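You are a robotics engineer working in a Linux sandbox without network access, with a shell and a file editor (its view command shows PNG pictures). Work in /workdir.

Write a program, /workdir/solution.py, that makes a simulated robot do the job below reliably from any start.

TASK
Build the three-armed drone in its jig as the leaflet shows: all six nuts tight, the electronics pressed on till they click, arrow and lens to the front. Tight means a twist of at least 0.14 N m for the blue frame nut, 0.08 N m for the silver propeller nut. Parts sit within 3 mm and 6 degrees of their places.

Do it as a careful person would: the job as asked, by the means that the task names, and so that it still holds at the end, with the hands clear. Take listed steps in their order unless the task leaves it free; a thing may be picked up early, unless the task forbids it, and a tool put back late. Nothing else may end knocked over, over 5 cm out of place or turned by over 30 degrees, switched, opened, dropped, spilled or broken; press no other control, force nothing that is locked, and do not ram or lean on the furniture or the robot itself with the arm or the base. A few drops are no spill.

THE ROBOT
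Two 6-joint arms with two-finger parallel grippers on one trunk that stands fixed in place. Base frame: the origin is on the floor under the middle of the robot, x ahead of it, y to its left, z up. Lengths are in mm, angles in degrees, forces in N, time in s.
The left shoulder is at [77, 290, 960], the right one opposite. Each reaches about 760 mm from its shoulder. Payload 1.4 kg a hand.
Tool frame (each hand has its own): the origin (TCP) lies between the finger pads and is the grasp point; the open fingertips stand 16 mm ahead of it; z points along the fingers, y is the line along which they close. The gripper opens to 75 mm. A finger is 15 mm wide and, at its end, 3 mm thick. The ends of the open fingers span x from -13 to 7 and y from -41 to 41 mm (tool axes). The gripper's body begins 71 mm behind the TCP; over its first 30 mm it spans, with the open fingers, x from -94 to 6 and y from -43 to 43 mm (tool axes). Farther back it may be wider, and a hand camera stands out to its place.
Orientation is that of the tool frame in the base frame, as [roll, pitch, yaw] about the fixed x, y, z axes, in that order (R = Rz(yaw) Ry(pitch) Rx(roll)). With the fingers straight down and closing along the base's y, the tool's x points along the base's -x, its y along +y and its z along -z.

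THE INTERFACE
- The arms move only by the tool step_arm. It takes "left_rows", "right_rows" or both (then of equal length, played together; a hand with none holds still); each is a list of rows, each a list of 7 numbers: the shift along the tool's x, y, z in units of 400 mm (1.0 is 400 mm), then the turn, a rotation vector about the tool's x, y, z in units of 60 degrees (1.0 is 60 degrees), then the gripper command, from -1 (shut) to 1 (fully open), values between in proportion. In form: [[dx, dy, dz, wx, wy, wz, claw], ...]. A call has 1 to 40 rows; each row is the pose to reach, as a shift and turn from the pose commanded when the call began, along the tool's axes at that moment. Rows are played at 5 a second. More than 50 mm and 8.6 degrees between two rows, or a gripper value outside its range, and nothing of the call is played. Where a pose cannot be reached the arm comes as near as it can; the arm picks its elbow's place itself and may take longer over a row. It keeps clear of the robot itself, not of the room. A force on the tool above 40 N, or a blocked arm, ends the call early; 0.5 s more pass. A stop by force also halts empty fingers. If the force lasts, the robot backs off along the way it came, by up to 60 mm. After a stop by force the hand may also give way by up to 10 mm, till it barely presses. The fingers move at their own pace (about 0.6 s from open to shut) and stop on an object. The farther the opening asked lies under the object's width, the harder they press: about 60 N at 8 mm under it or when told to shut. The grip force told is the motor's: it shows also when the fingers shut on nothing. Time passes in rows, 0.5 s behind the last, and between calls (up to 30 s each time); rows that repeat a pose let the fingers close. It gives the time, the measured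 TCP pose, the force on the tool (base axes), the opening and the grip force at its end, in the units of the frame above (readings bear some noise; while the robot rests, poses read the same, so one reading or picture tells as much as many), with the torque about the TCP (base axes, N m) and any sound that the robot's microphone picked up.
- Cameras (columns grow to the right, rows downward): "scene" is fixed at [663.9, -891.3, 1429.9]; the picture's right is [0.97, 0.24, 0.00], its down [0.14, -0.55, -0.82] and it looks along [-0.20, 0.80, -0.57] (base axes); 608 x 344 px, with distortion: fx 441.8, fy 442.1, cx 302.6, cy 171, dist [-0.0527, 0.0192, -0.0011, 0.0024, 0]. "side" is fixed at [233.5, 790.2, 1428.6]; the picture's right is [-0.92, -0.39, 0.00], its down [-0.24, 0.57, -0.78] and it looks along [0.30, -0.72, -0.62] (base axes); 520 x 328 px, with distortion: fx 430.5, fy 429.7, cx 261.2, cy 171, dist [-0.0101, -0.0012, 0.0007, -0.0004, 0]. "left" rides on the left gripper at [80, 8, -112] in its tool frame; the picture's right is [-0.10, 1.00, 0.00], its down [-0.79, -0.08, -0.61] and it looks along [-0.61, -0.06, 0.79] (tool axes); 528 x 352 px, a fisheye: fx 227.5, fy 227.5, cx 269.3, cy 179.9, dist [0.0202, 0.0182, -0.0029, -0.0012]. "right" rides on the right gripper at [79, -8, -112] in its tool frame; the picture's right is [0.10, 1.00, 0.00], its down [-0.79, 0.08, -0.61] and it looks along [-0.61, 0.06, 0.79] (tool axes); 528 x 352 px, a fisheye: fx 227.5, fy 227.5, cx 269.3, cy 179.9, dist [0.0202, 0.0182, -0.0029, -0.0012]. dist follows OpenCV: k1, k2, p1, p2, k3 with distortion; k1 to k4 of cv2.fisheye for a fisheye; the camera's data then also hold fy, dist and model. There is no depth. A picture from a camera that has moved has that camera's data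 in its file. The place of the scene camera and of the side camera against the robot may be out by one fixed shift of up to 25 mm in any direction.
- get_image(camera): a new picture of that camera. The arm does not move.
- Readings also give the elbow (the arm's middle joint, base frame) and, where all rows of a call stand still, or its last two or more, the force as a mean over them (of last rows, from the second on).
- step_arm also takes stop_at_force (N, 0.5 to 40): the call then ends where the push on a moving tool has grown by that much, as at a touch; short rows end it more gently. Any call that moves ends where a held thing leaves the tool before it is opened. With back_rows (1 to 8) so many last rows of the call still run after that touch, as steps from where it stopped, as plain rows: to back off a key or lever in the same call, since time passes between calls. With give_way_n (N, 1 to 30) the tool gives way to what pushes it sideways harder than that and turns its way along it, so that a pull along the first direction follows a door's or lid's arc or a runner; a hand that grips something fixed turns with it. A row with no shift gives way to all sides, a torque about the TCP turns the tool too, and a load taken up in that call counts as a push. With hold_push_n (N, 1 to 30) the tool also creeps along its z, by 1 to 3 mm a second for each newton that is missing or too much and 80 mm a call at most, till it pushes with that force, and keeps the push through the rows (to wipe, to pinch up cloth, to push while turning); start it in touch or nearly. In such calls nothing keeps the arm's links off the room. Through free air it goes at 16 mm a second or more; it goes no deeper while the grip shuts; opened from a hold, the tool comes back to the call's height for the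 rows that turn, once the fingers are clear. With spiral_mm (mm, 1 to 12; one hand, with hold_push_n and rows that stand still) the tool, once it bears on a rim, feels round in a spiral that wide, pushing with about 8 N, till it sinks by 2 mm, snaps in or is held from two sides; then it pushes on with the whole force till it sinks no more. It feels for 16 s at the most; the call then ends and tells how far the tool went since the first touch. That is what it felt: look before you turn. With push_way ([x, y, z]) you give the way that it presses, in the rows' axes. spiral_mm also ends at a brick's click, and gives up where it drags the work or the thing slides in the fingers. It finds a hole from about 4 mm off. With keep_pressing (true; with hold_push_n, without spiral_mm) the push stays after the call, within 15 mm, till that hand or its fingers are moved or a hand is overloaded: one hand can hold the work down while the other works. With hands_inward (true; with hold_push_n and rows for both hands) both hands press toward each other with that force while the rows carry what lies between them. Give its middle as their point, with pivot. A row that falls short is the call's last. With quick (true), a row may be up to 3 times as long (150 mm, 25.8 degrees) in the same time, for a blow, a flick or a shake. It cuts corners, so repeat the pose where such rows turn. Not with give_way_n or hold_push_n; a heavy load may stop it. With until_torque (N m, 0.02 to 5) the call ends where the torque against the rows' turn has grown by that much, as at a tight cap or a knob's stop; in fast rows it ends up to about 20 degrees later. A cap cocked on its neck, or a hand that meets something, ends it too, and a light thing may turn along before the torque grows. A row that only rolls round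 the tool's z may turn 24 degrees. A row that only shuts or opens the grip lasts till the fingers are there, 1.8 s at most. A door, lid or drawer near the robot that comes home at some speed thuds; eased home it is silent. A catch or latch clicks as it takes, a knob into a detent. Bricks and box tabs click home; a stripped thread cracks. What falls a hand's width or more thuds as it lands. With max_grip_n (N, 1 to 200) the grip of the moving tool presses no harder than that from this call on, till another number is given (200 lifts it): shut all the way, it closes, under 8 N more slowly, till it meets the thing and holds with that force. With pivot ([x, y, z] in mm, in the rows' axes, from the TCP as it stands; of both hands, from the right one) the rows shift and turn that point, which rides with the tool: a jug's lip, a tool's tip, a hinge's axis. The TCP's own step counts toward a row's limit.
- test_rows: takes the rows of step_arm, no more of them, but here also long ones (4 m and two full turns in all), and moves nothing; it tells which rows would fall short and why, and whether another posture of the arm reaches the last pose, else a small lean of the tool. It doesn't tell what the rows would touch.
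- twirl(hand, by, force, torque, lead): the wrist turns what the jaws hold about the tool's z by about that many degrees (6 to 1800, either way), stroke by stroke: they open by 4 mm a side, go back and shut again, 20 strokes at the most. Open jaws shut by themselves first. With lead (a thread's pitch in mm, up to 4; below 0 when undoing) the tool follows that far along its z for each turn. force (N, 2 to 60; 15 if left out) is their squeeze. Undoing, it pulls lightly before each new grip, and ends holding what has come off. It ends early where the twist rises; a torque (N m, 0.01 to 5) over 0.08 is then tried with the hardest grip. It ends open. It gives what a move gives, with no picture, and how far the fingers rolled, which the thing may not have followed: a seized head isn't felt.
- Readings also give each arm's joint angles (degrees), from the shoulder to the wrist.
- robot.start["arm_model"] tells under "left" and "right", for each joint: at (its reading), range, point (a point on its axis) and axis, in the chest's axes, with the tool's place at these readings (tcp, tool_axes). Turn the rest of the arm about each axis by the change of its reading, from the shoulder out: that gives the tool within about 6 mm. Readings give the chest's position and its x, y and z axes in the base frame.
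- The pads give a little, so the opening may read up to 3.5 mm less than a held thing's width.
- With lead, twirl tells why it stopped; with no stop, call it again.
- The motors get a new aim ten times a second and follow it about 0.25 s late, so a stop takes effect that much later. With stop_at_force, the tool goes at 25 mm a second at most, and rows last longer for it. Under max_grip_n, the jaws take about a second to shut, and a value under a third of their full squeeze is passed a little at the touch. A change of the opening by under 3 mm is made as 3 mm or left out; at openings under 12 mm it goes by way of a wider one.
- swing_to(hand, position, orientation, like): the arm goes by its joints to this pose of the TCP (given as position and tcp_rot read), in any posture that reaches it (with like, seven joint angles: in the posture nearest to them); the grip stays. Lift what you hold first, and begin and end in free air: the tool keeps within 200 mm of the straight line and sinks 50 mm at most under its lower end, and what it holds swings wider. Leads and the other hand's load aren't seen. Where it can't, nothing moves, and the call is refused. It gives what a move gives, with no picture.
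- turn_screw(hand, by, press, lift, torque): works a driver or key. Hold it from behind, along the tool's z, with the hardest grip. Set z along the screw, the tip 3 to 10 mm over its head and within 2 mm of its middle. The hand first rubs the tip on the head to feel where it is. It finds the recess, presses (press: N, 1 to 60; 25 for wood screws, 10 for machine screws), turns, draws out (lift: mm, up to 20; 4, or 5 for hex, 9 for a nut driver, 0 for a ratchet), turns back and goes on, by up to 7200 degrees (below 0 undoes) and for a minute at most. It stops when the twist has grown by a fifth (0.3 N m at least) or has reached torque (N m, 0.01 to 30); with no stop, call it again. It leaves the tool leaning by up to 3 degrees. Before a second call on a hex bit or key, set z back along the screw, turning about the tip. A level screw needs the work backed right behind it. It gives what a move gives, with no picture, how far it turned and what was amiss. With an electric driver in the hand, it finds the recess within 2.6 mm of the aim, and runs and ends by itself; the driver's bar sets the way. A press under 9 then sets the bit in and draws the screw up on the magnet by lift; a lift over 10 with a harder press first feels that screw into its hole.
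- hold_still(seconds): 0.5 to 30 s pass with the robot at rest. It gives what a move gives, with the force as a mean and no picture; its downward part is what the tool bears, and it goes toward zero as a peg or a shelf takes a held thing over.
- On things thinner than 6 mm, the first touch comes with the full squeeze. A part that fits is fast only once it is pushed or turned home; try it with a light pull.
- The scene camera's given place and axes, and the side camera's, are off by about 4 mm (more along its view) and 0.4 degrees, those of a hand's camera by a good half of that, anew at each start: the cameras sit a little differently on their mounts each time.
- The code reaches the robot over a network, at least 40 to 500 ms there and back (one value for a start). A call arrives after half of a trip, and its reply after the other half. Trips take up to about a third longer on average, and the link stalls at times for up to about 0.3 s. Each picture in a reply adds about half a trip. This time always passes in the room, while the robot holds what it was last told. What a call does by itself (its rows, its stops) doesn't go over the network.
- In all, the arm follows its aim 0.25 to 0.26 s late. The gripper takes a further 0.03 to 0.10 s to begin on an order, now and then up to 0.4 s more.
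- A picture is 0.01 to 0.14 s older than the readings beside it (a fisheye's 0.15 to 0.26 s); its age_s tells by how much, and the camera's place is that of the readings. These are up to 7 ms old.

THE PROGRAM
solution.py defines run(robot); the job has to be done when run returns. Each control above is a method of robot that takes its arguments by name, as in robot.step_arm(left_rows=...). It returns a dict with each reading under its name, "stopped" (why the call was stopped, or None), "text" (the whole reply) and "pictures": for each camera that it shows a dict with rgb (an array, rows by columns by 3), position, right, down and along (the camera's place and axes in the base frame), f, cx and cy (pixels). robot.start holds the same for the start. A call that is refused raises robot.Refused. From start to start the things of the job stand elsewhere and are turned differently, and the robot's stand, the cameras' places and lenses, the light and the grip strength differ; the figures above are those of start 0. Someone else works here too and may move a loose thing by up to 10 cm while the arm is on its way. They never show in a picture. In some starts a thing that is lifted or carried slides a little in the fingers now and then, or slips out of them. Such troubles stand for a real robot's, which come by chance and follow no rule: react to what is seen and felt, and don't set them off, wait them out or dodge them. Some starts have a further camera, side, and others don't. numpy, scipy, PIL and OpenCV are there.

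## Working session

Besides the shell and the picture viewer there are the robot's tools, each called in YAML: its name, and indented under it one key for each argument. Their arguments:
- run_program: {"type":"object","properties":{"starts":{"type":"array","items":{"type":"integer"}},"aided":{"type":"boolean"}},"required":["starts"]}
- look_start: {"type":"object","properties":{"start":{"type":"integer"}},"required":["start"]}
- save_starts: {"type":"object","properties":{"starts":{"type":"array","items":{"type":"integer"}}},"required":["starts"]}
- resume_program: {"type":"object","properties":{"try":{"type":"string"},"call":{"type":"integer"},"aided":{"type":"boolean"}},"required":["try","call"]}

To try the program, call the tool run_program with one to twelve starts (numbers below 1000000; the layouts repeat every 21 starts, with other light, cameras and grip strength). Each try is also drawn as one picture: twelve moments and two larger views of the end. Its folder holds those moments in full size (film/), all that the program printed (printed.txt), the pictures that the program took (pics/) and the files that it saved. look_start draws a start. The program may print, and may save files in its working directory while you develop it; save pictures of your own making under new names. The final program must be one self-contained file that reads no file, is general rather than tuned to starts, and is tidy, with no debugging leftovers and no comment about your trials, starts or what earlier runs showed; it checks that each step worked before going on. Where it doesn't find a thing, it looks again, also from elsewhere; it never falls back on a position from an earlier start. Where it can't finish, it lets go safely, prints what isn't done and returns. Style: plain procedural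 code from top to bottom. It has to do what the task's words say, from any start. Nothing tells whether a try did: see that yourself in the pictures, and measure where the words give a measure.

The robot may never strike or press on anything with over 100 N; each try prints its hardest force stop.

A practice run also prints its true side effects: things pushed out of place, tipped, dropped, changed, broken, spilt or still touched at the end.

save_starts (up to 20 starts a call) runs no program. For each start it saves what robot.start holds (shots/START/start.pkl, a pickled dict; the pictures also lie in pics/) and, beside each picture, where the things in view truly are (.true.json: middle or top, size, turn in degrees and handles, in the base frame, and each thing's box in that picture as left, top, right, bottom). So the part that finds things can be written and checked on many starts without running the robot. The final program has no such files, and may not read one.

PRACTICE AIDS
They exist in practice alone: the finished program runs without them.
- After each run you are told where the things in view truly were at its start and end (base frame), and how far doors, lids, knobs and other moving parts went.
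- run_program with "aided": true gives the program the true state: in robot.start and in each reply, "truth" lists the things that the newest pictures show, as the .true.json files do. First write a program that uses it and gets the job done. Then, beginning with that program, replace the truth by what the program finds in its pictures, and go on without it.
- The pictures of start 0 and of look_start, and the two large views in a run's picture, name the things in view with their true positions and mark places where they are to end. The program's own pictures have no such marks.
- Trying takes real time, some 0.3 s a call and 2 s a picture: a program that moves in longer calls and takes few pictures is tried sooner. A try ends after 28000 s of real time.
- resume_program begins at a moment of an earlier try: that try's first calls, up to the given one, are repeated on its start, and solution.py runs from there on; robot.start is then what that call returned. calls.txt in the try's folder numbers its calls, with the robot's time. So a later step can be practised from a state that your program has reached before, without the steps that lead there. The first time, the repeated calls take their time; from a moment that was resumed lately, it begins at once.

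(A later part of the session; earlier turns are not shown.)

run_program:
  starts: [38,39,59,60,27,29,2,4,5,9,10,15]
  aided: true

```text
start 38: the program ran to its end; ended at 641 s after 249 calls; force stops 0; side effects: none; picture: runs/049_start38/film.png
truly, at the start (base frame, mm): motor arm middle [375.0, -192.0, 764.0], turned -97.0 degrees; orange propeller middle [736.0, -125.0, 746.0], turned 179.0 degrees; motor arm middle [444.0, -150.0, 764.0], turned -85.0 degrees; orange propeller middle [619.0, -250.0, 746.0], turned -121.0 degrees; motor arm middle [541.0, -218.0, 764.0], turned -96.0 degrees; orange propeller middle [747.0, -12.0, 746.0], turned 68.0 degrees; upper frame plate middle [498.0, 390.0, 765.0], turned 133.0 degrees; blue frame nut middle [386.0, 240.0, 748.0], turned -110.0 degrees; blue frame nut middle [475.0, 182.0, 748.0], turned -77.0 degrees; blue frame nut middle [457.0, 227.0, 748.0], turned -169.0 degrees; silver propeller nut middle [587.0, -17.0, 751.0], turned -65.0 degrees; silver propeller nut middle [511.0, -89.0, 751.0], turned -83.0 degrees; silver propeller nut middle [644.0, 9.0, 751.0], turned -55.0 degrees; flight controller middle [594.0, -86.0, 749.0], turned -170.0 degrees; flight battery middle [646.0, 290.0, 751.0], turned -120.0 degrees; nose camera middle [384.0, 74.0, 752.0], turned 117.0 degrees
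truly, at the end (base frame, mm): motor arm middle [375.0, -192.0, 764.0], turned -97.0 degrees; orange propeller middle [736.0, -125.0, 746.0], turned -175.0 degrees; motor arm middle [444.0, -150.0, 764.0], turned -85.0 degrees; orange propeller middle [619.0, -250.0, 746.0], turned -121.0 degrees; motor arm middle [541.0, -218.0, 764.0], turned -96.0 degrees; orange propeller middle [740.0, -18.0, 746.0], turned 79.0 degrees; upper frame plate middle [498.0, 390.0, 765.0], turned 133.0 degrees; blue frame nut middle [386.0, 240.0, 748.0], turned -110.0 degrees; blue frame nut middle [475.0, 182.0, 748.0], turned -77.0 degrees; blue frame nut middle [457.0, 227.0, 748.0], turned -169.0 degrees; silver propeller nut middle [445.0, 151.0, 751.0], turned -49.0 degrees; silver propeller nut middle [404.0, 30.0, 751.0], turned 111.0 degrees; silver propeller nut middle [409.0, 113.0, 751.0], turned -39.0 degrees; flight controller middle [594.0, -86.0, 749.0], turned -170.0 degrees; flight battery middle [646.0, 290.0, 751.0], turned -120.0 degrees; nose camera middle [384.0, 74.0, 752.0], turned 117.0 degrees

start 39: the program ran to its end; ended at 698 s after 284 calls; force stops 0; side effects: none; picture: runs/049_start39/film.png
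truly, at the start (base frame, mm): motor arm middle [461.0, 86.0, 764.0], turned -32.0 degrees; orange propeller middle [659.0, 272.0, 746.0], turned -41.0 degrees; motor arm middle [557.0, 104.0, 764.0], turned -46.0 degrees; orange propeller middle [802.0, 248.0, 746.0], turned 152.0 degrees; motor arm middle [629.0, 195.0, 764.0], turned -18.0 degrees; orange propeller middle [705.0, 93.0, 746.0], turned -143.0 degrees; upper frame plate middle [122.0, 518.0, 760.0], turned 151.0 degrees; blue frame nut middle [246.0, 357.0, 748.0], turned -16.0 degrees; blue frame nut middle [331.0, 184.0, 748.0], turned -59.0 degrees; blue frame nut middle [266.0, 279.0, 748.0], turned -71.0 degrees; silver propeller nut middle [473.0, 435.0, 751.0], turned -40.0 degrees; silver propeller nut middle [551.0, 366.0, 751.0], turned -48.0 degrees; silver propeller nut middle [565.0, 451.0, 751.0], turned -25.0 degrees; flight controller middle [295.0, 337.0, 749.0], turned 148.0 degrees; flight battery middle [340.0, 524.0, 751.0], turned 53.0 degrees; nose camera middle [353.0, 232.0, 752.0], turned 73.0 degrees
truly, at the end (base frame, mm): motor arm middle [461.0, 86.0, 764.0], turned -32.0 degrees; orange propeller middle [435.0, 512.0, 746.0], turned 45.0 degrees; motor arm middle [456.0, 174.0, 764.0], turned -45.0 degrees; orange propeller middle [750.0, 260.0, 746.0], turned 168.0 degrees; motor arm middle [629.0, 195.0, 764.0], turned -18.0 degrees; orange propeller middle [689.0, 90.0, 746.0], turned -75.0 degrees; upper frame plate middle [122.0, 518.0, 760.0], turned 151.0 degrees; blue frame nut middle [246.0, 357.0, 748.0], turned -16.0 degrees; blue frame nut middle [331.0, 184.0, 748.0], turned -59.0 degrees; blue frame nut middle [266.0, 279.0, 748.0], turned -71.0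 degrees; silver propeller nut middle [443.0, 439.0, 751.0], turned -56.0 degrees; silver propeller nut middle [373.0, 481.0, 751.0], turned 86.0 degrees; silver propeller nut middle [458.0, 481.0, 751.0], turned -99.0 degrees; flight controller middle [295.0, 337.0, 749.0], turned 148.0 degrees; flight battery middle [340.0, 524.0, 751.0], turned 53.0 degrees; nose camera middle [371.0, 145.0, 752.0], turned -30.0 degrees
Setback: the frame nut, tipped by (0, 90, 0) is not where it was.

start 59: the program ran to its end; ended at 609 s after 252 calls; force stops 0; side effects: none; picture: runs/049_start59/film.png
truly, at the start (base frame, mm): motor arm middle [375.0, -192.0, 764.0], turned -97.0 degrees; orange propeller middle [736.0, -125.0, 746.0], turned 179.0 degrees; motor arm middle [444.0, -150.0, 764.0], turned -85.0 degrees; orange propeller middle [619.0, -250.0, 746.0], turned -121.0 degrees; motor arm middle [541.0, -218.0, 764.0], turned -96.0 degrees; orange propeller middle [747.0, -12.0, 746.0], turned 68.0 degrees; upper frame plate middle [498.0, 390.0, 765.0], turned 133.0 degrees; blue frame nut middle [386.0, 240.0, 748.0], turned -110.0 degrees; blue frame nut middle [475.0, 182.0, 748.0], turned -77.0 degrees; blue frame nut middle [457.0, 227.0, 748.0], turned -169.0 degrees; silver propeller nut middle [587.0, -17.0, 751.0], turned -65.0 degrees; silver propeller nut middle [511.0, -89.0, 751.0], turned -83.0 degrees; silver propeller nut middle [644.0, 9.0, 751.0], turned -55.0 degrees; flight controller middle [594.0, -86.0, 749.0], turned -170.0 degrees; flight battery middle [646.0, 290.0, 751.0], turned -120.0 degrees; nose camera middle [384.0, 74.0, 752.0], turned 117.0 degrees
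truly, at the end (base frame, mm): motor arm middle [375.0, -192.0, 764.0], turned -97.0 degrees; orange propeller middle [736.0, -125.0, 746.0], turned 179.0 degrees; motor arm middle [444.0, -150.0, 764.0], turned -85.0 degrees; orange propeller middle [619.0, -250.0, 746.0], turned -121.0 degrees; motor arm middle [541.0, -218.0, 764.0], turned -96.0 degrees; orange propeller middle [409.0, 164.0, 746.0], turned 21.0 degrees; upper frame plate middle [498.0, 390.0, 765.0], turned 133.0 degrees; blue frame nut middle [386.0, 240.0, 748.0], turned -110.0 degrees; blue frame nut middle [475.0, 182.0, 748.0], turned -77.0 degrees; blue frame nut middle [457.0, 227.0, 748.0], turned -169.0 degrees; silver propeller nut middle [448.0, 151.0, 751.0], turned -40.0 degrees; silver propeller nut middle [406.0, 29.0, 751.0], turned 111.0 degrees; silver propeller nut middle [409.0, 112.0, 751.0], turned -41.0 degrees; flight controller middle [594.0, -86.0, 749.0], turned -170.0 degrees; flight battery middle [646.0, 290.0, 751.0], turned -120.0 degrees; nose camera middle [384.0, 74.0, 752.0], turned 117.0 degrees

start 60: the program ran to its end; ended at 625 s after 265 calls; force stops 0; side effects: none; picture: runs/049_start60/film.png
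truly, at the start (base frame, mm): motor arm middle [461.0, 86.0, 764.0], turned -32.0 degrees; orange propeller middle [659.0, 272.0, 746.0], turned -41.0 degrees; motor arm middle [557.0, 104.0, 764.0], turned -46.0 degrees; orange propeller middle [802.0, 248.0, 746.0], turned 152.0 degrees; motor arm middle [629.0, 195.0, 764.0], turned -18.0 degrees; orange propeller middle [705.0, 93.0, 746.0], turned -143.0 degrees; upper frame plate middle [122.0, 518.0, 760.0], turned 151.0 degrees; blue frame nut middle [246.0, 357.0, 748.0], turned -16.0 degrees; blue frame nut middle [331.0, 184.0, 748.0], turned -59.0 degrees; blue frame nut middle [266.0, 279.0, 748.0], turned -71.0 degrees; silver propeller nut middle [473.0, 435.0, 751.0], turned -40.0 degrees; silver propeller nut middle [551.0, 366.0, 751.0], turned -48.0 degrees; silver propeller nut middle [565.0, 451.0, 751.0], turned -25.0 degrees; flight controller middle [295.0, 337.0, 749.0], turned 148.0 degrees; flight battery middle [340.0, 524.0, 751.0], turned 53.0 degrees; nose camera middle [353.0, 232.0, 752.0], turned 73.0 degrees
truly, at the end (base frame, mm): motor arm middle [461.0, 86.0, 764.0], turned -32.0 degrees; orange propeller middle [659.0, 272.0, 746.0], turned -41.0 degrees; motor arm middle [405.0, 460.0, 764.0], turned 105.0 degrees; orange propeller middle [757.0, 274.0, 746.0], turned 165.0 degrees; motor arm middle [629.0, 195.0, 764.0], turned -18.0 degrees; orange propeller middle [706.0, 91.0, 746.0], turned -54.0 degrees; upper frame plate middle [122.0, 518.0, 760.0], turned 151.0 degrees; blue frame nut middle [246.0, 357.0, 748.0], turned -16.0 degrees; blue frame nut middle [331.0, 184.0, 748.0], turned -59.0 degrees; blue frame nut middle [266.0, 279.0, 748.0], turned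 -71.0 degrees; silver propeller nut middle [443.0, 525.0, 751.0], turned -9.0 degrees; silver propeller nut middle [416.0, 553.0, 751.0], turned 68.0 degrees; silver propeller nut middle [458.0, 483.0, 751.0], turned -101.0 degrees; flight controller middle [295.0, 337.0, 749.0], turned 148.0 degrees; flight battery middle [340.0, 524.0, 751.0], turned 53.0 degrees; nose camera middle [401.0, 202.0, 752.0], turned 165.0 degrees

start 27: the program ran to its end; ended at 313 s after 132 calls; force stops 0; side effects: none; picture: runs/049_start27/film.png
truly, at the start (base frame, mm): motor arm middle [341.0, -222.0, 764.0], turned -93.0 degrees; orange propeller middle [525.0, -308.0, 746.0], turned 94.0 degrees; motor arm middle [420.0, -147.0, 764.0], turned -90.0 degrees; orange propeller middle [712.0, -122.0, 744.0], turned -86.0 degrees; motor arm middle [464.0, -212.0, 764.0], turned -91.0 degrees; orange propeller middle [704.0, 54.0, 744.0], turned 125.0 degrees; upper frame plate middle [423.0, 366.0, 761.0], turned -176.0 degrees; blue frame nut middle [419.0, 111.0, 748.0], turned -88.0 degrees; blue frame nut middle [352.0, 124.0, 748.0], turned 79.0 degrees; blue frame nut middle [385.0, 74.0, 748.0], turned -15.0 degrees; silver propeller nut middle [524.0, -69.0, 751.0], turned -155.0 degrees; silver propeller nut middle [591.0, -123.0, 751.0], turned 15.0 degrees; silver propeller nut middle [622.0, -88.0, 751.0], turned -82.0 degrees; flight controller middle [569.0, 318.0, 749.0], turned 132.0 degrees; flight battery middle [574.0, 255.0, 751.0], turned -173.0 degrees; nose camera middle [547.0, 125.0, 752.0], turned 35.0 degrees
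truly, at the end (base frame, mm): motor arm middle [341.0, -222.0, 764.0], turned -93.0 degrees; orange propeller middle [525.0, -308.0, 746.0], turned 94.0 degrees; motor arm middle [420.0, -147.0, 764.0], turned -90.0 degrees; orange propeller middle [703.0, -124.0, 744.0], turned -54.0 degrees; motor arm middle [464.0, -212.0, 764.0], turned -91.0 degrees; orange propeller middle [318.0, -81.0, 746.0], turned 88.0 degrees; upper frame plate middle [423.0, 366.0, 761.0], turned -176.0 degrees; blue frame nut middle [419.0, 111.0, 748.0], turned -88.0 degrees; blue frame nut middle [352.0, 124.0, 748.0], turned 79.0 degrees; blue frame nut middle [385.0, 74.0, 748.0], turned -15.0 degrees; silver propeller nut middle [375.0, -81.0, 751.0], turned -152.0 degrees; silver propeller nut middle [591.0, -123.0, 751.0], turned 15.0 degrees; silver propeller nut middle [622.0, -88.0, 751.0], turned -82.0 degrees; flight controller middle [569.0, 318.0, 749.0], turned 132.0 degrees; flight battery middle [574.0, 255.0, 751.0], turned -173.0 degrees; nose camera middle [414.0, 218.0, 752.0], turned 165.0 degrees

start 29: the program ran to its end; ended at 226 s after 90 calls; force stops 0; side effects: none; picture: runs/049_start29/film.png
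truly, at the start (base frame, mm): motor arm middle [491.0, -201.0, 764.0], turned -38.0 degrees; orange propeller middle [674.0, -184.0, 744.0], turned 84.0 degrees; motor arm middle [557.0, -175.0, 764.0], turned -46.0 degrees; orange propeller middle [698.0, 42.0, 746.0], turned -53.0 degrees; motor arm middle [579.0, -98.0, 764.0], turned -54.0 degrees; orange propeller middle [391.0, -86.0, 746.0], turned 90.0 degrees; upper frame plate middle [264.0, 424.0, 760.0], turned -49.0 degrees; blue frame nut middle [181.0, 111.0, 748.0], turned -44.0 degrees; blue frame nut middle [303.0, 3.0, 748.0], turned -65.0 degrees; blue frame nut middle [261.0, -23.0, 748.0], turned -13.0 degrees; silver propeller nut middle [523.0, 26.0, 751.0], turned -44.0 degrees; silver propeller nut middle [579.0, -7.0, 751.0], turned -42.0 degrees; silver propeller nut middle [595.0, 135.0, 751.0], turned -77.0 degrees; flight controller middle [431.0, 196.0, 749.0], turned -128.0 degrees; flight battery middle [397.0, 269.0, 751.0], turned 0.0 degrees; nose camera middle [252.0, 126.0, 752.0], turned -87.0 degrees
truly, at the end (base frame, mm): motor arm middle [491.0, -201.0, 764.0], turned -38.0 degrees; orange propeller middle [674.0, -184.0, 744.0], turned 84.0 degrees; motor arm middle [557.0, -175.0, 764.0], turned -46.0 degrees; orange propeller middle [698.0, 42.0, 746.0], turned -53.0 degrees; motor arm middle [579.0, -98.0, 764.0], turned -54.0 degrees; orange propeller middle [391.0, -86.0, 746.0], turned 90.0 degrees; upper frame plate middle [264.0, 424.0, 760.0], turned -49.0 degrees; blue frame nut middle [181.0, 111.0, 748.0], turned -44.0 degrees; blue frame nut middle [303.0, 3.0, 748.0], turned -65.0 degrees; blue frame nut middle [261.0, -23.0, 748.0], turned -13.0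 degrees; silver propeller nut middle [464.0, 247.0, 751.0], turned 62.0 degrees; silver propeller nut middle [326.0, -28.0, 751.0], turned -9.0 degrees; silver propeller nut middle [595.0, 135.0, 751.0], turned -77.0 degrees; flight controller middle [431.0, 196.0, 749.0], turned -128.0 degrees; flight battery middle [397.0, 269.0, 751.0], turned 0.0 degrees; nose camera middle [252.0, 126.0, 752.0], turned -87.0 degrees

start 2: the program ran to its end; ended at 211 s after 87 calls; force stops 0; side effects: none; picture: runs/049_start2/film.png
truly, at the start (base frame, mm): motor arm middle [342.0, -163.0, 764.0], turned -89.0 degrees; orange propeller middle [517.0, -132.0, 746.0], turned -171.0 degrees; motor arm middle [407.0, -227.0, 764.0], turned -90.0 degrees; orange propeller middle [424.0, -345.0, 746.0], turned -21.0 degrees; motor arm middle [532.0, -231.0, 764.0], turned -75.0 degrees; orange propeller middle [687.0, -94.0, 746.0], turned 47.0 degrees; upper frame plate middle [428.0, 247.0, 764.0], turned -2.0 degrees; blue frame nut middle [383.0, 99.0, 748.0], turned -58.0 degrees; blue frame nut middle [317.0, 142.0, 748.0], turned -95.0 degrees; blue frame nut middle [352.0, -4.0, 748.0], turned -77.0 degrees; silver propeller nut middle [586.0, -25.0, 751.0], turned -84.0 degrees; silver propeller nut middle [546.0, -63.0, 751.0], turned -124.0 degrees; silver propeller nut middle [610.0, -114.0, 751.0], turned -92.0 degrees; flight controller middle [616.0, 340.0, 749.0], turned -139.0 degrees; flight battery middle [659.0, 129.0, 751.0], turned -133.0 degrees; nose camera middle [532.0, 136.0, 752.0], turned -163.0 degrees
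truly, at the end (base frame, mm): motor arm middle [342.0, -163.0, 764.0], turned -89.0 degrees; orange propeller middle [315.0, -26.0, 746.0], turned -90.0 degrees; motor arm middle [407.0, -227.0, 764.0], turned -90.0 degrees; orange propeller middle [424.0, -345.0, 746.0], turned -21.0 degrees; motor arm middle [532.0, -231.0, 764.0], turned -75.0 degrees; orange propeller middle [687.0, -94.0, 746.0], turned 47.0 degrees; upper frame plate middle [428.0, 247.0, 764.0], turned -2.0 degrees; blue frame nut middle [383.0, 99.0, 748.0], turned -58.0 degrees; blue frame nut middle [317.0, 142.0, 748.0], turned -95.0 degrees; blue frame nut middle [352.0, -4.0, 748.0], turned -77.0 degrees; silver propeller nut middle [396.0, 141.0, 751.0], turned -113.0 degrees; silver propeller nut middle [608.0, -55.0, 751.0], turned -123.0 degrees; silver propeller nut middle [610.0, -114.0, 751.0], turned -92.0 degrees; flight controller middle [616.0, 340.0, 749.0], turned -139.0 degrees; flight battery middle [659.0, 129.0, 751.0], turned -133.0 degrees; nose camera middle [532.0, 136.0, 752.0], turned -163.0 degrees
Setback: something near the propeller has been moved.

start 4: the program ran to its end; ended at 286 s after 118 calls; force stops 0; side effects: none; picture: runs/049_start4/film.png
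truly, at the start (base frame, mm): motor arm middle [337.0, -318.0, 764.0], turned -106.0 degrees; orange propeller middle [671.0, -255.0, 746.0], turned -139.0 degrees; motor arm middle [406.0, -285.0, 764.0], turned -91.0 degrees; orange propeller middle [742.0, -330.0, 744.0], turned 12.0 degrees; motor arm middle [463.0, -323.0, 764.0], turned -84.0 degrees; orange propeller middle [520.0, -276.0, 746.0], turned 104.0 degrees; upper frame plate middle [407.0, 200.0, 766.0], turned -46.0 degrees; blue frame nut middle [387.0, 74.0, 748.0], turned 141.0 degrees; blue frame nut middle [325.0, 38.0, 748.0], turned -83.0 degrees; blue frame nut middle [373.0, -82.0, 748.0], turned -26.0 degrees; silver propeller nut middle [599.0, -130.0, 751.0], turned -105.0 degrees; silver propeller nut middle [575.0, -212.0, 751.0], turned -91.0 degrees; silver propeller nut middle [542.0, -165.0, 751.0], turned 99.0 degrees; flight controller middle [618.0, 36.0, 749.0], turned -86.0 degrees; flight battery middle [590.0, 168.0, 751.0], turned 148.0 degrees; nose camera middle [469.0, -423.0, 752.0], turned 71.0 degrees
truly, at the end (base frame, mm): motor arm middle [337.0, -318.0, 764.0], turned -106.0 degrees; orange propeller middle [671.0, -255.0, 746.0], turned -139.0 degrees; motor arm middle [406.0, -285.0, 764.0], turned -91.0 degrees; orange propeller middle [742.0, -330.0, 744.0], turned 12.0 degrees; motor arm middle [463.0, -323.0, 764.0], turned -84.0 degrees; orange propeller middle [520.0, -276.0, 746.0], turned 104.0 degrees; upper frame plate middle [407.0, 200.0, 766.0], turned -46.0 degrees; blue frame nut middle [387.0, 74.0, 748.0], turned 141.0 degrees; blue frame nut middle [325.0, 38.0, 748.0], turned -83.0 degrees; blue frame nut middle [373.0, -82.0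, 748.0], turned -26.0 degrees; silver propeller nut middle [599.0, -130.0, 751.0], turned -105.0 degrees; silver propeller nut middle [575.0, -212.0, 751.0], turned -91.0 degrees; silver propeller nut middle [542.0, -165.0, 751.0], turned 99.0 degrees; flight controller middle [394.0, -159.0, 749.0], turned -91.0 degrees; flight battery middle [590.0, 168.0, 751.0], turned 148.0 degrees; nose camera middle [469.0, -423.0, 752.0], turned 71.0 degrees

start 5: the program ran to its end; ended at 190 s after 78 calls; force stops 0; side effects: none; picture: runs/049_start5/film.png
truly, at the start (base frame, mm): motor arm middle [341.0, -192.0, 764.0], turned -95.0 degrees; orange propeller middle [698.0, -22.0, 746.0], turned 149.0 degrees; motor arm middle [427.0, -256.0, 764.0], turned -86.0 degrees; orange propeller middle [556.0, -315.0, 746.0], turned -118.0 degrees; motor arm middle [484.0, -236.0, 764.0], turned 93.0 degrees; orange propeller middle [665.0, -188.0, 746.0], turned 4.0 degrees; upper frame plate middle [402.0, 331.0, 766.0], turned -23.0 degrees; blue frame nut middle [371.0, 153.0, 748.0], turned -96.0 degrees; blue frame nut middle [330.0, 96.0, 748.0], turned -170.0 degrees; blue frame nut middle [359.0, 51.0, 748.0], turned -85.0 degrees; silver propeller nut middle [577.0, -60.0, 751.0], turned -7.0 degrees; silver propeller nut middle [574.0, -105.0, 751.0], turned -117.0 degrees; silver propeller nut middle [661.0, 49.0, 751.0], turned -81.0 degrees; flight controller middle [328.0, -66.0, 749.0], turned -177.0 degrees; flight battery middle [678.0, 121.0, 751.0], turned 168.0 degrees; nose camera middle [410.0, -151.0, 752.0], turned 77.0 degrees
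truly, at the end (base frame, mm): motor arm middle [341.0, -192.0, 764.0], turned -95.0 degrees; orange propeller middle [424.0, 212.0, 746.0], turned -157.0 degrees; motor arm middle [427.0, -256.0, 764.0], turned -86.0 degrees; orange propeller middle [556.0, -315.0, 746.0], turned -118.0 degrees; motor arm middle [484.0, -236.0, 764.0], turned 93.0 degrees; orange propeller middle [665.0, -188.0, 746.0], turned 4.0 degrees; upper frame plate middle [402.0, 331.0, 766.0], turned -23.0 degrees; blue frame nut middle [371.0, 153.0, 748.0], turned -96.0 degrees; blue frame nut middle [330.0, 96.0, 748.0], turned -170.0 degrees; blue frame nut middle [359.0, 51.0, 748.0], turned -85.0 degrees; silver propeller nut middle [577.0, -60.0, 751.0], turned -7.0 degrees; silver propeller nut middle [574.0, -105.0, 751.0], turned -117.0 degrees; silver propeller nut middle [420.0, 97.0, 751.0], turned -20.0 degrees; flight controller middle [328.0, -66.0, 749.0], turned -177.0 degrees; flight battery middle [678.0, 121.0, 751.0], turned 168.0 degrees; nose camera middle [410.0, -151.0, 752.0], turned 77.0 degrees

start 9: the program ran to its end; ended at 143 s after 61 calls; force stops 0; side effects: none; picture: runs/049_start9/film.png
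truly, at the start (base frame, mm): motor arm middle [330.0, -243.0, 764.0], turned -98.0 degrees; orange propeller middle [690.0, 20.0, 746.0], turned 77.0 degrees; motor arm middle [404.0, -283.0, 764.0], turned -97.0 degrees; orange propeller middle [422.0, -424.0, 746.0], turned -3.0 degrees; motor arm middle [475.0, -274.0, 764.0], turned -76.0 degrees; orange propeller middle [609.0, -264.0, 746.0], turned 44.0 degrees; upper frame plate middle [433.0, 240.0, 768.0], turned -90.0 degrees; blue frame nut middle [380.0, 116.0, 748.0], turned 117.0 degrees; blue frame nut middle [350.0, -22.0, 748.0], turned -71.0 degrees; blue frame nut middle [392.0, 57.0, 748.0], turned -102.0 degrees; silver propeller nut middle [552.0, -141.0, 751.0], turned 19.0 degrees; silver propeller nut middle [588.0, -169.0, 751.0], turned -75.0 degrees; silver propeller nut middle [620.0, -131.0, 751.0], turned -56.0 degrees; flight controller middle [602.0, 51.0, 749.0], turned -86.0 degrees; flight battery middle [717.0, 289.0, 750.0], turned 58.0 degrees; nose camera middle [532.0, 82.0, 752.0], turned -114.0 degrees
truly, at the end (base frame, mm): motor arm middle [330.0, -243.0, 764.0], turned -98.0 degrees; orange propeller middle [694.0, 22.0, 746.0], turned 152.0 degrees; motor arm middle [404.0, -283.0, 764.0], turned -97.0 degrees; orange propeller middle [422.0, -424.0, 746.0], turned -3.0 degrees; motor arm middle [475.0, -274.0, 764.0], turned -76.0 degrees; orange propeller middle [609.0, -264.0, 746.0], turned 44.0 degrees; upper frame plate middle [433.0, 240.0, 768.0], turned -90.0 degrees; blue frame nut middle [380.0, 116.0, 748.0], turned 117.0 degrees; blue frame nut middle [350.0, -22.0, 748.0], turned -71.0 degrees; blue frame nut middle [392.0, 57.0, 748.0],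 turned -102.0 degrees; silver propeller nut middle [552.0, -141.0, 751.0], turned 19.0 degrees; silver propeller nut middle [588.0, -169.0, 751.0], turned -75.0 degrees; silver propeller nut middle [620.0, -131.0, 751.0], turned -56.0 degrees; flight controller middle [602.0, 51.0, 749.0], turned -86.0 degrees; flight battery middle [717.0, 289.0, 750.0], turned 58.0 degrees; nose camera middle [532.0, 82.0, 752.0], turned -114.0 degrees

start 10: the program ran to its end; ended at 209 s after 85 calls; force stops 0; side effects: none; picture: runs/049_start10/film.png
truly, at the start (base frame, mm): motor arm middle [356.0, -328.0, 764.0], turned 84.0 degrees; orange propeller middle [730.0, -347.0, 744.0], turned -129.0 degrees; motor arm middle [422.0, -325.0, 764.0], turned -92.0 degrees; orange propeller middle [394.0, -471.0, 745.0], turned -177.0 degrees; motor arm middle [568.0, -294.0, 764.0], turned -107.0 degrees; orange propeller middle [651.0, -230.0, 746.0], turned 86.0 degrees; upper frame plate middle [452.0, 164.0, 765.0], turned -175.0 degrees; blue frame nut middle [323.0, 99.0, 748.0], turned -74.0 degrees; blue frame nut middle [334.0, -17.0, 748.0], turned 67.0 degrees; blue frame nut middle [375.0, -9.0, 748.0], turned 109.0 degrees; silver propeller nut middle [530.0, -156.0, 751.0], turned -98.0 degrees; silver propeller nut middle [539.0, -192.0, 751.0], turned -58.0 degrees; silver propeller nut middle [592.0, -159.0, 751.0], turned -110.0 degrees; flight controller middle [383.0, -186.0, 749.0], turned 1.0 degrees; flight battery middle [574.0, 192.0, 751.0], turned -73.0 degrees; nose camera middle [655.0, 60.0, 752.0], turned -13.0 degrees
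truly, at the end (base frame, mm): motor arm middle [356.0, -328.0, 764.0], turned 84.0 degrees; orange propeller middle [730.0, -347.0, 744.0], turned -129.0 degrees; motor arm middle [422.0, -325.0, 764.0], turned -92.0 degrees; orange propeller middle [394.0, -471.0, 745.0], turned -177.0 degrees; motor arm middle [568.0, -294.0, 764.0], turned -107.0 degrees; orange propeller middle [651.0, -230.0, 746.0], turned 86.0 degrees; upper frame plate middle [452.0, 164.0, 765.0], turned -175.0 degrees; blue frame nut middle [323.0, 99.0, 748.0], turned -74.0 degrees; blue frame nut middle [334.0, -17.0, 748.0], turned 67.0 degrees; blue frame nut middle [375.0, -9.0, 748.0], turned 109.0 degrees; silver propeller nut middle [495.0, -280.0, 751.0], turned -98.0 degrees; silver propeller nut middle [356.0, -80.0, 751.0], turned 16.0 degrees; silver propeller nut middle [592.0, -159.0, 751.0], turned -110.0 degrees; flight controller middle [383.0, -186.0, 749.0], turned 1.0 degrees; flight battery middle [574.0, 192.0, 751.0], turned -73.0 degrees; nose camera middle [655.0, 60.0, 752.0], turned -13.0 degrees

start 15: the program ran to its end; ended at 144 s after 60 calls; force stops 0; side effects: none; picture: runs/049_start15/film.png
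truly, at the start (base frame, mm): motor arm middle [347.0, -135.0, 764.0], turned -96.0 degrees; orange propeller middle [504.0, -389.0, 746.0], turned 156.0 degrees; motor arm middle [410.0, -220.0, 764.0], turned -77.0 degrees; orange propeller middle [722.0, -344.0, 744.0], turned -179.0 degrees; motor arm middle [543.0, -254.0, 764.0], turned -62.0 degrees; orange propeller middle [623.0, -235.0, 746.0], turned -85.0 degrees; upper frame plate middle [450.0, 288.0, 766.0], turned -84.0 degrees; blue frame nut middle [387.0, 44.0, 748.0], turned -105.0 degrees; blue frame nut middle [447.0, 168.0, 748.0], turned -109.0 degrees; blue frame nut middle [337.0, 16.0, 748.0], turned 61.0 degrees; silver propeller nut middle [551.0, -108.0, 751.0], turned -93.0 degrees; silver propeller nut middle [641.0, -150.0, 751.0], turned -135.0 degrees; silver propeller nut middle [688.0, -34.0, 751.0], turned -77.0 degrees; flight controller middle [637.0, 128.0, 749.0], turned 91.0 degrees; flight battery middle [315.0, 202.0, 751.0], turned 83.0 degrees; nose camera middle [313.0, -243.0, 752.0], turned 7.0 degrees
truly, at the end (base frame, mm): motor arm middle [347.0, -135.0, 764.0], turned -96.0 degrees; orange propeller middle [504.0, -389.0, 746.0], turned 156.0 degrees; motor arm middle [410.0, -220.0, 764.0], turned -77.0 degrees; orange propeller middle [722.0, -344.0, 744.0], turned -179.0 degrees; motor arm middle [543.0, -254.0, 764.0], turned -62.0 degrees; orange propeller middle [623.0, -235.0, 746.0], turned -85.0 degrees; upper frame plate middle [450.0, 288.0, 766.0], turned -84.0 degrees; blue frame nut middle [387.0, 44.0, 748.0], turned -105.0 degrees; blue frame nut middle [447.0, 168.0, 748.0], turned -109.0 degrees; blue frame nut middle [337.0, 16.0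, 748.0], turned 61.0 degrees; silver propeller nut middle [551.0, -108.0, 751.0], turned -93.0 degrees; silver propeller nut middle [641.0, -150.0, 751.0], turned -135.0 degrees; silver propeller nut middle [475.0, -231.0, 751.0], turned 180.0 degrees; flight controller middle [637.0, 128.0, 749.0], turned 91.0 degrees; flight battery middle [315.0, 202.0, 751.0], turned 83.0 degrees; nose camera middle [313.0, -243.0, 752.0], turned 7.0 degrees
```

```bash
cd /workdir; for s in 38 59 39 60; do echo == $s; grep -E "^(HARD|COMB|PLAN|PROP|SETBACK|  comb|  found prop|Trace)" runs/049_start$s/log.txt | grep -v "found propeller nut" | cut -c1-150 | sed 's/  */ /g' | tail -n +4; done | cut -c1-140
```

```text
== 38
HARD propeller -inf -inf [748.5 -11.94]
COMB propeller right [-3.71 -4.47 11.15] 63.0
 comb down [-0.8 2.18 -1.32 -0.12 0.11 0.45] [-3.52 -0.98 -0.35 1.65 0.9 3.44]
 combed [-3.62 0.15 -8.76 -0.54 1.19 0.11] [ 2.2 1.3 -0.5]
 found propeller 0.48 0.92 [748.95 -12.34 740.87] 70.01 4.5
HARD propeller nut -inf 0.6 [587.38 -16.68]
PLAN propeller nut right 0.52 False (0, 15, 34, 5.5) [445.02 150.46]
HARD propeller nut -inf 4.17 [510.47 -88.87]
PLAN propeller nut right 5.08 False (0, 300, 0, 7.5) [404.25 30.72]
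HARD propeller nut -inf -0.03 [645.19 9.59]
PLAN propeller nut right -1.51 False (0, 45, 50, 5.5) [404.77 110.72]
HARD propeller -inf -inf [748.95 -12.34]
COMB propeller right [ 4.3 0.51 11.54] 63.0
 comb down [ 0.54 -1.81 -1.47 0.1 0.12 -0.19] [-3.79 -1.2 0.31 1.09 4.19 -0.5 ]
 combed [-1.61 -2.1 -8.57 -0.52 0.77 0.02] [ 1.1 0.1 -0.6]
 found propeller 0.49 0.93 [750.45 -13.48 740.64] 72.36 3.7
HARD propeller -inf -inf [750.45 -13.48]
COMB propeller right [-1.23 -4.58 11.6 ] 63.0
 comb down [ 0.15 1.96 0.02 -0.22 0.06 0.61] [-2.99 -0.75 -0.37 1.58 1.91 1.69]
 combed [-2.93 2.13 -8.99 -0.29 1.03 0.4 ] [-0.3 1.7 0.7]
 found propeller 0.5 0.9 [749.77 -13.08 740.66] 75.07 3.75
HARD propeller -inf -inf [749.77 -13.08]
COMB propeller right [-1.16 -8.03 11.79] 63.0
 comb down [ 1.28 2.14 -0.44 -0.04 -0.31 0.29] [-2.64 -0.1 -0.3 2.68 2.92 2.87]
 combed [-1.59 1.04 -8.54 -0.39 0.99 0.31] [0.6 0.9 0. ]
 found propeller 0.48 0.84 [750.09 -13.94 740.65] 77.58 3.0
HARD propeller -inf -inf [750.09 -13.94]
COMB propeller right [ 5. 2.47 11.61] 63.0
 comb down [ 1.44 -1.6 0.36 0.21 -0.16 -0.12] [-4.16 -0.95 -0.24 0.44 5.21 -1.21]
 combed [-0.35 -1.67 -8.66 -0.29 0.45 -0.13] [ 1.4 1.2 -0.4]
 found propeller 0.47 0.68 [747.9 -16.07 741.02] 79.59 3.06
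 found propeller 0.48 0.76 [747.9 -16.07 741.02] 79.59 3.06
HARD propeller -inf -inf [747.9 -16.07]
COMB propeller right [ 4.52 -0.45 11.3 ] 63.0
 comb down [ 1.12 0.69 -0.89 0.12 0.02 0.04] [-3.33 -0.05 -0.41 -0.14 4.52 -1.86]
 combed [-0.96 -0.03 -8.51 -0.32 0.77 0.24] [ 1.8 0.3 -0.1]
 found propeller 0.54 0.97 [742.22 -18.63 742.12] 78.69 1.71
HARD propeller -inf -inf [742.22 -18.63]
COMB propeller right [-1.11 -5.33 9.75] 60.0
 comb down [ 0.07 2.98 -1.58 -0.17 -0.04 0.52] [-1.15 0.09 -0.41 0.43 0.64 -0.01]
 combed [-2.33 1.99 -8.21 -0.2 0.75 0.25] [1.2 1. 0.1]
 found propeller 0.5 0.96 [737.72 -19.87 744.25] -102.43 1.14
HARD propeller -inf -inf [737.72 -19.87]
COMB propeller right [1.03 8.81 7.63] 59.0
 comb down [ 0.52 1.38 -1.03 -0.1 0.02 0.29] [-2.67 2.3 -0.39 3.18 1.04 4.46]
 combed [-2.03 0.01 -8.16 -0.27 0.97 0.09] [0.8 1.3 0.2]
 found propeller 0.59 0.96 [740.2 -18.65 742.11] 79.7 1.99
HARD propeller -inf -inf [740.2 -18.65]
HARD propeller -22.21 -25.43 [ 734.24 -126.75]
COMB propeller right [-27.71 16.01 2.34] 43.0
 comb down [-0.36 0.28 -1.83 -0.43 -0.1 0.14] [ 0.33 0.04 0.04 -1.4 0.59 -0.48]
 combed [-0.56 5.71 -2.09 0.14 -0.13 0.33] [1.5 1.4 1.1]
 found propeller 0.75 0.93 [ 734.4 -125.9 742.43] 4.14 0.55
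HARD propeller -inf -inf [740.2 -18.65]
PROP propeller [ 617.37 -251.9 741.8 ] 559.44 -1.24
PROP propeller [740.2 -18.65 742.11] 736.09 -inf
PROP propeller [ 734.4 -125.9 742.43] 696.51 -17.43
== 59
HARD propeller -inf -inf [746.62 -13.2 ]
COMB propeller right [-3.57 -4.31 10.89] 62.0
 comb down [-0.16 1.49 -1.7 -0.16 -0.27 0.42] [-4.93 0.77 -0.32 1.96 2.24 3.65]
 combed [-3.72 0.23 -9.13 -0.24 1.1 0.22] [1.6 1.1 0.6]
 found propeller 0.49 0.94 [748.33 -13.99 740.52] 66.84 4.51
HARD propeller nut -inf 0.6 [586.44 -17.04]
PLAN propeller nut right 0.52 False (0, 0, 34, 5.5) [444.62 150.59]
HARD propeller nut -inf 4.45 [508.45 -89.02]
PLAN propeller nut right 5.21 False (0, 300, 0, 7.5) [403.39 31.01]
HARD propeller nut -inf 0.48 [644.01 8.57]
PLAN propeller nut right -1.4 False (0, 45, 50, 5.5) [404.21 111.01]
HARD propeller -inf -inf [748.33 -13.99]
COMB propeller right [ 4.26 0.77 11.88] 63.0
 comb down [ 1.5 -0.18 0.32 0.07 -0.33 -0.14] [-4.78 -1.2 0.11 1.24 3.23 0.01]
 combed [-3.32 -1.97 -8.68 -0.51 1.03 0. ] [ 1.3 0.8 -0.5]
 found propeller 0.71 0.99 [743.45 -17.04 742.15] 66.87 1.45
HARD propeller -inf -inf [743.45 -17.04]
COMB propeller right [-0.07 -5.36 9.78] 61.0
 comb down [-0.38 1.58 -1.02 -0.15 -0.14 0.41] [-3.47 0.07 -0.65 1.55 1.63 1.84]
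 combed [-1.87 1.08 -8.29 -0.22 0.84 0.2 ] [ 1. 1. -0.5]
 found propeller 0.59 0.99 [742.97 -17.19 742.02] 68.22 1.3
HARD propeller -inf -inf [742.97 -17.19]
COMB propeller right [ 0.5 -8.83 9.88] 62.0
 comb down [-1.11 1.72 -1.59 -0.08 -0.19 0.38] [-3.5 -0.79 -0.54 1.19 0.69 1.62]
 combed [-2.63 0.33 -8.36 -0.07 0.91 0.04] [ 1.4 0.7 -0.3]
 found propeller 0.65 0.95 [739.19 -18.65 742.39] 68.42 1.39
HARD propeller -inf -inf [739.19 -18.65]
COMB propeller right [-2.9 -5.47 9.43] 57.0
 comb down [-0.07 1.75 -0.14 0.04 -0.19 0.26] [-2.53 -0.85 -0.54 1.18 0.89 1.27]
 combed [-2.98 0.72 -7.76 -0.13 0.75 0.26] [1.9 0.7 0.4]
 found propeller 0.7 0.94 [736.92 -17.95 741.77] 69.17 1.27
HARD propeller -inf -inf [736.92 -17.95]
COMB propeller right [ 5.4 -0.32 10.1 ] 57.0
 comb down [ 0.76 -1.13 -1.57 0.13 0.02 -0.25] [-2.82 -1.51 -0.09 0.14 0.95 -0.1 ]
 combed [-0.82 -2.93 -7.7 -0.4 0.72 -0.26] [ 2.9 2.2 -0.8]
 found propeller 0.66 0.97 [735.65 -18.89 741.98] 68.93 1.02
HARD propeller -inf -inf [735.65 -18.89]
COMB propeller right [-0.09 -5.46 9.87] 57.0
 comb down [-0.5 1.85 -1.05 0.08 0.01 0.37] [-2.16 -0.58 -0.53 0.59 0.61 0.84]
 combed [-3.17 2.26 -6.92 -0.11 0.95 0.17] [ 2.8 2.2 -0.4]
 found propeller 0.68 0.96 [735.79 -18.34 741.89] 69.9 1.01
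HARD propeller -inf -inf [735.79 -18.34]
COMB propeller right [ 0.37 -8.97 9.93] 58.0
 comb down [-0.66 1.34 -1. 0.05 0.02 0.2 ] [-2.15 -1.8 -0.46 0.49 0.85 0.31]
 combed [-1.98 1.18 -7.82 -0.19 0.84 0.12] [ 2.7 -0.1 -0.1]
 found propeller 0.69 0.97 [734.48 -18.93 742.19] 71.61 0.97
HARD propeller -inf -inf [734.48 -18.93]
COMB propeller right [-41.32 -15.08 2.52] 51.0
 comb down [ 0.4 0.45 -2.17 -0.34 -0.09 0.01] [-1.37 -2.19 -0.55 0.06 0.33 0.13]
 combed [ 5.25 -8.43 -1.6 -0.46 -0.43 -1.06] [ 1.1 -1.8 1.3]
 found propeller 0.87 1.0 [735.11 -20.56 742.42] 39.87 1.16
HARD propeller -63.69 -63.69 [735.11 -20.56]
COMB propeller right [-27.7 -16.04 1.97] 53.0
 comb down [-0.19 0.45 -2.03 -0.16 0.07 0.24] [-0.95 1.08 -0.35 -0.29 0.37 0.21]
 combed [ 1.75 -4.42 -1.66 -0.01 -0.17 -0.55] [ 1.3 -1.3 0.1]
 found propeller 0.88 0.99 [735.56 -20.65 742.36] 32.36 1.38
HARD propeller -54.51 -56.47 [735.56 -20.65]
PLAN propeller right -50.88 False (10, 0, 52, 2.5) [404.44 171.64]
 found propeller 0.51 0.89 [409.98 165.04 742.31] 20.63 1.13
PROP propeller [ 733.02 -127.63 742.37] 694.74 -24.51
PROP propeller [ 616.4 -251.71 741.96] 558.49 -1.33
PROP propeller [409.98 165.04 742.31] 375.1 3.4
== 39
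PLAN frame nut, tipped by (0, 90, 0) right -6.74 False (0, 180, 48, 7.5) [355.71 159.16]
SETBACK the frame nut, tipped by (0, 90, 0) is not where it was 53
HARD propeller -inf -inf [799.65 247.01]
COMB propeller left [ 0.84 -5.72 10.89] 61.0
 comb down [ 0.15 -1.94 -1.27 0.17 -0.18 -0.19] [ 0.28 1.59 -0.19 1.88 -0.34 0.41]
 combed [-2.57 -1.56 -7.63 0.08 1.08 -0.28] [ 4. 0.2 -2.3]
 found propeller 0.82 0.95 [796.16 247.09 741.29] 151.19 0.28
HARD propeller nut -inf 2.2 [564.89 452.03]
PLAN propeller nut left 2.98 False (0, 75, 0, 7.5) [455.34 484.08]
HARD propeller -inf -inf [796.16 247.09]
PLAN propeller left -1.7 False (0, 180, 40, 4) [426.47 512.87]
 found propeller 0.81 0.97 [434.53 513.1 742.86] 45.32 0.76
HARD propeller -79.69 -79.69 [796.16 247.09]
COMB propeller left [-1.73 -4.83 10.76] 60.0
 comb down [ 1.09 -1.41 -1.01 -0.05 0.19 -0.18] [-0.62 0.94 -0.06 1.24 -0.7 -0.36]
 combed [-2.25 -1.44 -8.78 -0.11 1.06 -0.24] [ 0.9 -0.5 0. ]
 found propeller 0.77 0.95 [793.72 249.64 741.54] 154.72 0.84
HARD propeller -70.49 -70.49 [793.72 249.64]
COMB propeller left [-0.57 -8.37 10.58] 59.0
 comb down [ 0.85 -1.73 -1.81 0.03 -0.02 -0.04] [-1.11 3.69 -0.19 1.56 -0.32 0.32]
 combed [-2.47 -1.55 -7.68 -0.24 0.83 0.1 ] [ 2. -0.2 0.2]
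 found propeller 0.8 0.93 [786.93 251.27 741.22] 152.24 0.46
HARD propeller -63.06 -63.06 [786.93 251.27]
COMB propeller left [-3.81 -7.9 10.78] 57.0
 comb down [ 1.98 -1.84 0.91 -0.21 -0.36 -0.07] [ 0.41 3.12 -0.12 1.18 -0.71 0.07]
 combed [-2.64 -2. -7.88 -0.19 0.9 0.03] [2.1 0.7 0.8]
 found propeller 0.84 0.95 [779.35 252.68 741.24] 151.27 0.53
HARD propeller -57.91 -58.28 [779.35 252.68]
COMB propeller left [ 0.72 -6.01 10.56] 52.0
 comb down [ 1.5 -2.53 -1.27 -0.23 -0.03 -0.13] [ 1.55 3.84 -0.08 0.59 -1.26 -0.9 ]
 combed [-2.49 -3.15 -8. -0.19 1.13 -0.15] [1.7 0.5 0.7]
 found propeller 0.81 0.95 [776.34 257.37 740.9 ] 153.8 0.22
HARD propeller -53.79 -56.03 [776.34 257.37]
COMB propeller left [-2.19 -5.07 10.84] 51.0
 comb down [ 1.26 -1.47 -1.17 -0.04 -0.04 -0.04] [ 1.17 3.91 -0.1 1.02 -0.92 -0.19]
 combed [ 1.7 -0.93 -0.11 -0.22 -0.46 0. ] [4.5 0.2 0.3]
 found propeller 0.8 0.97 [748.06 257.69 740.99] 150.25 1.61
HARD propeller nut -24.58 5.4 [472.97 435.69]
PLAN propeller nut left 5.4 False (0, 15, 0, 7.5) [441.18 441.66]
HARD propeller -23.68 -32.45 [703.95 91.9 ]
PLAN arm left 1.2 False (1, 0, 20, 5.5) [432.31 196.38]
HARD propeller -23.58 -23.58 [703.95 91.9 ]
COMB propeller left [-27.72 16.02 0.37] 57.0
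 comb down [ 2.01 -0.72 0.48 -0.32 -0.05 0.27] [-0.49 -1.12 -0.22 -0.04 -0.14 0.39]
 combed [ 3.49 2.93 1.28 0.16 -0.21 0.2 ] [ 3. -0.7 -0.6]
 found propeller 0.73 0.91 [688.08 89.63 741.9 ] 104.79 1.77
HARD propeller -22.82 -34.87 [748.06 257.69]
PLAN GPS left 4.43 False (0, 45, 0, 7.5) [384.79 186.73]
HARD propeller -22.88 -22.88 [748.06 257.69]
COMB propeller left [ 27.74 -15.9 3.74] 43.0
 comb down [ 1.6 -1.03 0.58 -0.16 -0.15 0.17] [ 1.32 3.22 0.2 -0.51 0.01 0.35]
 combed [ 2.21 3.78 -1.02 0.15 -0.14 0.27] [ 3. -0.1 0.6]
 found propeller 0.87 0.93 [750.37 261.06 740.9 ] 167.89 0.22
HARD camera -9.13 5.4 [347.96 233.8 ]
PLAN camera left 5.4 False (0, 180, 0, 7.5) [373.08 149.95]
HARD propeller nut -8.51 3.97 [551.01 366.45]
PLAN propeller nut left 4.68 False (0, 225, 0, 7.5) [370.49 484.13]
PROP propeller [434.53 513.1 742.86] 430.91 3.4
PROP propeller [688.08 89.63 741.9 ] 662.38 -12.66
PROP propeller [750.37 261.06 740.9 ] 691.46 -15.9
== 60
HARD propeller -inf -inf [800.71 250.96]
COMB propeller left [ 0.83 -5.64 11.31] 61.0
 comb down [ 0.68 0.45 -1.46 0.14 -0.12 -0.13] [-1.06 -2.61 -0.3 1.89 -0.27 -0.52]
 combed [-2.49 0.73 -8.13 0.13 1.05 -0.14] [ 3.9 0.6 -0.8]
 found propeller 0.84 0.97 [797.77 249.46 741.2 ] 151.29 0.61
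HARD propeller nut -inf 2.2 [563.71 453.65]
PLAN propeller nut left 2.96 False (0, 75, 0, 7.5) [454.56 485.25]
HARD propeller -inf -inf [797.77 249.46]
COMB propeller left [-1.71 -4.75 10.89] 61.0
 comb down [ 0.51 0.66 -1.91 0.08 0.13 -0.22] [-3.56 0.33 -0.24 1.31 0.6 0.69]
 combed [-2.54 -0.74 -9.27 0.1 1.11 -0.16] [ 1.5 -0.8 0.3]
 found propeller 0.82 0.96 [793.29 253.28 741.44] 154.23 1.58
HARD propeller -75.81 -75.81 [793.29 253.28]
COMB propeller left [-0.45 -8.23 10.79] 59.0
 comb down [ 0.11 -1.69 -1.47 0.2 0.11 -0.08] [-0.86 2.52 -0.18 1.92 -0.09 0.63]
 combed [-2.24 -1.51 -8.82 0.12 0.97 -0.14] [ 1.6 -0.1 -0.4]
 found propeller 0.82 0.92 [788.01 255.39 741.59] 152.38 0.42
HARD propeller -64.59 -64.59 [788.01 255.39]
COMB propeller left [-3.7 -7.91 10.45] 58.0
 comb down [ 1.05 -1.22 -1.08 -0.14 0.07 -0.37] [-0.68 1.7 -0.21 0.98 -0.18 0.18]
 combed [-3.06 -1.76 -8.75 -0.04 1.24 -0.18] [ 1.1 0.5 -0.1]
 found propeller 0.85 0.94 [782.66 257.82 741.31] 151.48 0.42
HARD propeller -60.5 -60.5 [782.66 257.82]
COMB propeller left [ 0.73 -5.99 10.53] 53.0
 comb down [ 0.44 -1.33 -0.48 0.11 0.12 -0.07] [-0.89 1.92 -0.1 0.87 0.09 0.48]
 combed [-3.28 -1.18 -8.48 -0.07 1.17 -0.11] [ 0.9 -0.6 0.3]
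 found propeller 0.79 0.95 [781.38 264.5 741.01] 155.41 0.56
HARD propeller -57.32 -60.04 [781.38 264.5 ]
COMB propeller left [-2.24 -4.87 10.84] 53.0
 comb down [ 0.67 -1.32 -0.31 0.21 0.03 -0.21] [ 0.17 2.82 -0.03 1.58 -0.47 -0.01]
 combed [-2.72 -1.33 -7.91 0.03 1.07 -0.35] [ 3.3 -0.3 0. ]
 found propeller 0.74 0.71 [776.59 275.57 741.27] 157.97 4.88
HARD propeller -52.7 -52.77 [776.59 275.57]
COMB propeller left [-0.2 -8.69 10.54] 51.0
 comb down [ 1.19 -1.53 1.6 0.1 -0.31 -0.43] [ 1.96 0.25 -0.26 -7.42 4.17 2.12]
 combed [-0.84 -1.19 -4.15 0.14 0.37 -0.23] [ 3.4 0.1 -0.8]
 found propeller 0.87 0.94 [766.56 275.16 741.68] 161.03 1.2
HARD propeller -44.28 -44.28 [766.56 275.16]
COMB propeller left [ 27.73 -15.94 2.95] 47.0
 comb down [ 0.75 -0.18 -1.12 0.37 -0.03 -0. ] [ 0.35 2.66 -0.14 0.71 -0.37 -0.24]
 combed [ 1.47 4.46 -2.35 0.17 -0.12 0.2 ] [0.1 0.4 0.8]
 found propeller 0.87 0.93 [766.49 275.95 741.65] 165.49 1.51
HARD propeller -42.38 -42.38 [766.49 275.95]
COMB propeller left [-6.71 -6.86 10.33] 52.0
 comb down [ 1.33 -0.03 -1.11 0.3 0.13 0.22] [-0.16 2.16 -0.15 1.86 -0.44 -0.03]
 combed [-0.49 0.05 -4.01 0.12 0.32 0.25] [ 3. -0.2 -0.3]
 found propeller 0.88 0.94 [753.69 273.69 741.1 ] 165.74 0.83
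HARD propeller -24.19 -34.41 [705.27 95.27]
PLAN arm left 1.2 False (1, 0, 20, 5.5) [411.45 434.24]
HARD propeller -24.18 -24.18 [705.27 95.27]
COMB propeller left [-27.71 16.01 -0.01] 57.0
 comb down [ 0.89 0.27 0.22 -0.3 -0. 0.05] [-1.63 0.89 -0.34 0.79 0.19 0.24]
 combed [ 3.22 4.11 -0.27 0.27 -0.27 0.1 ] [0.3 0. 1.4]
 found propeller 0.76 0.89 [704.76 92.81 741.61] 126.52 0.7
HARD propeller nut -16.76 5.4 [473.05 436.83]
PLAN propeller nut left 5.4 False (0, 0, 0, 7.5) [440.23 527.61]
HARD camera -9.04 5.4 [348.32 235.19]
PLAN camera left 5.4 False (0, 180, 0, 7.5) [397.86 196.55]
HARD propeller nut -8.04 4.4 [550.38 367.58]
PLAN propeller nut left 5.04 False (0, 240, 0, 7.5) [411.81 555.76]
PROP propeller [659.15 274.54 741.71] 599.69 -1.75
PROP propeller [753.69 273.69 741.1 ] 694.19 -19.83
PROP propeller [704.76 92.81 741.61] 677.23 -16.62
```

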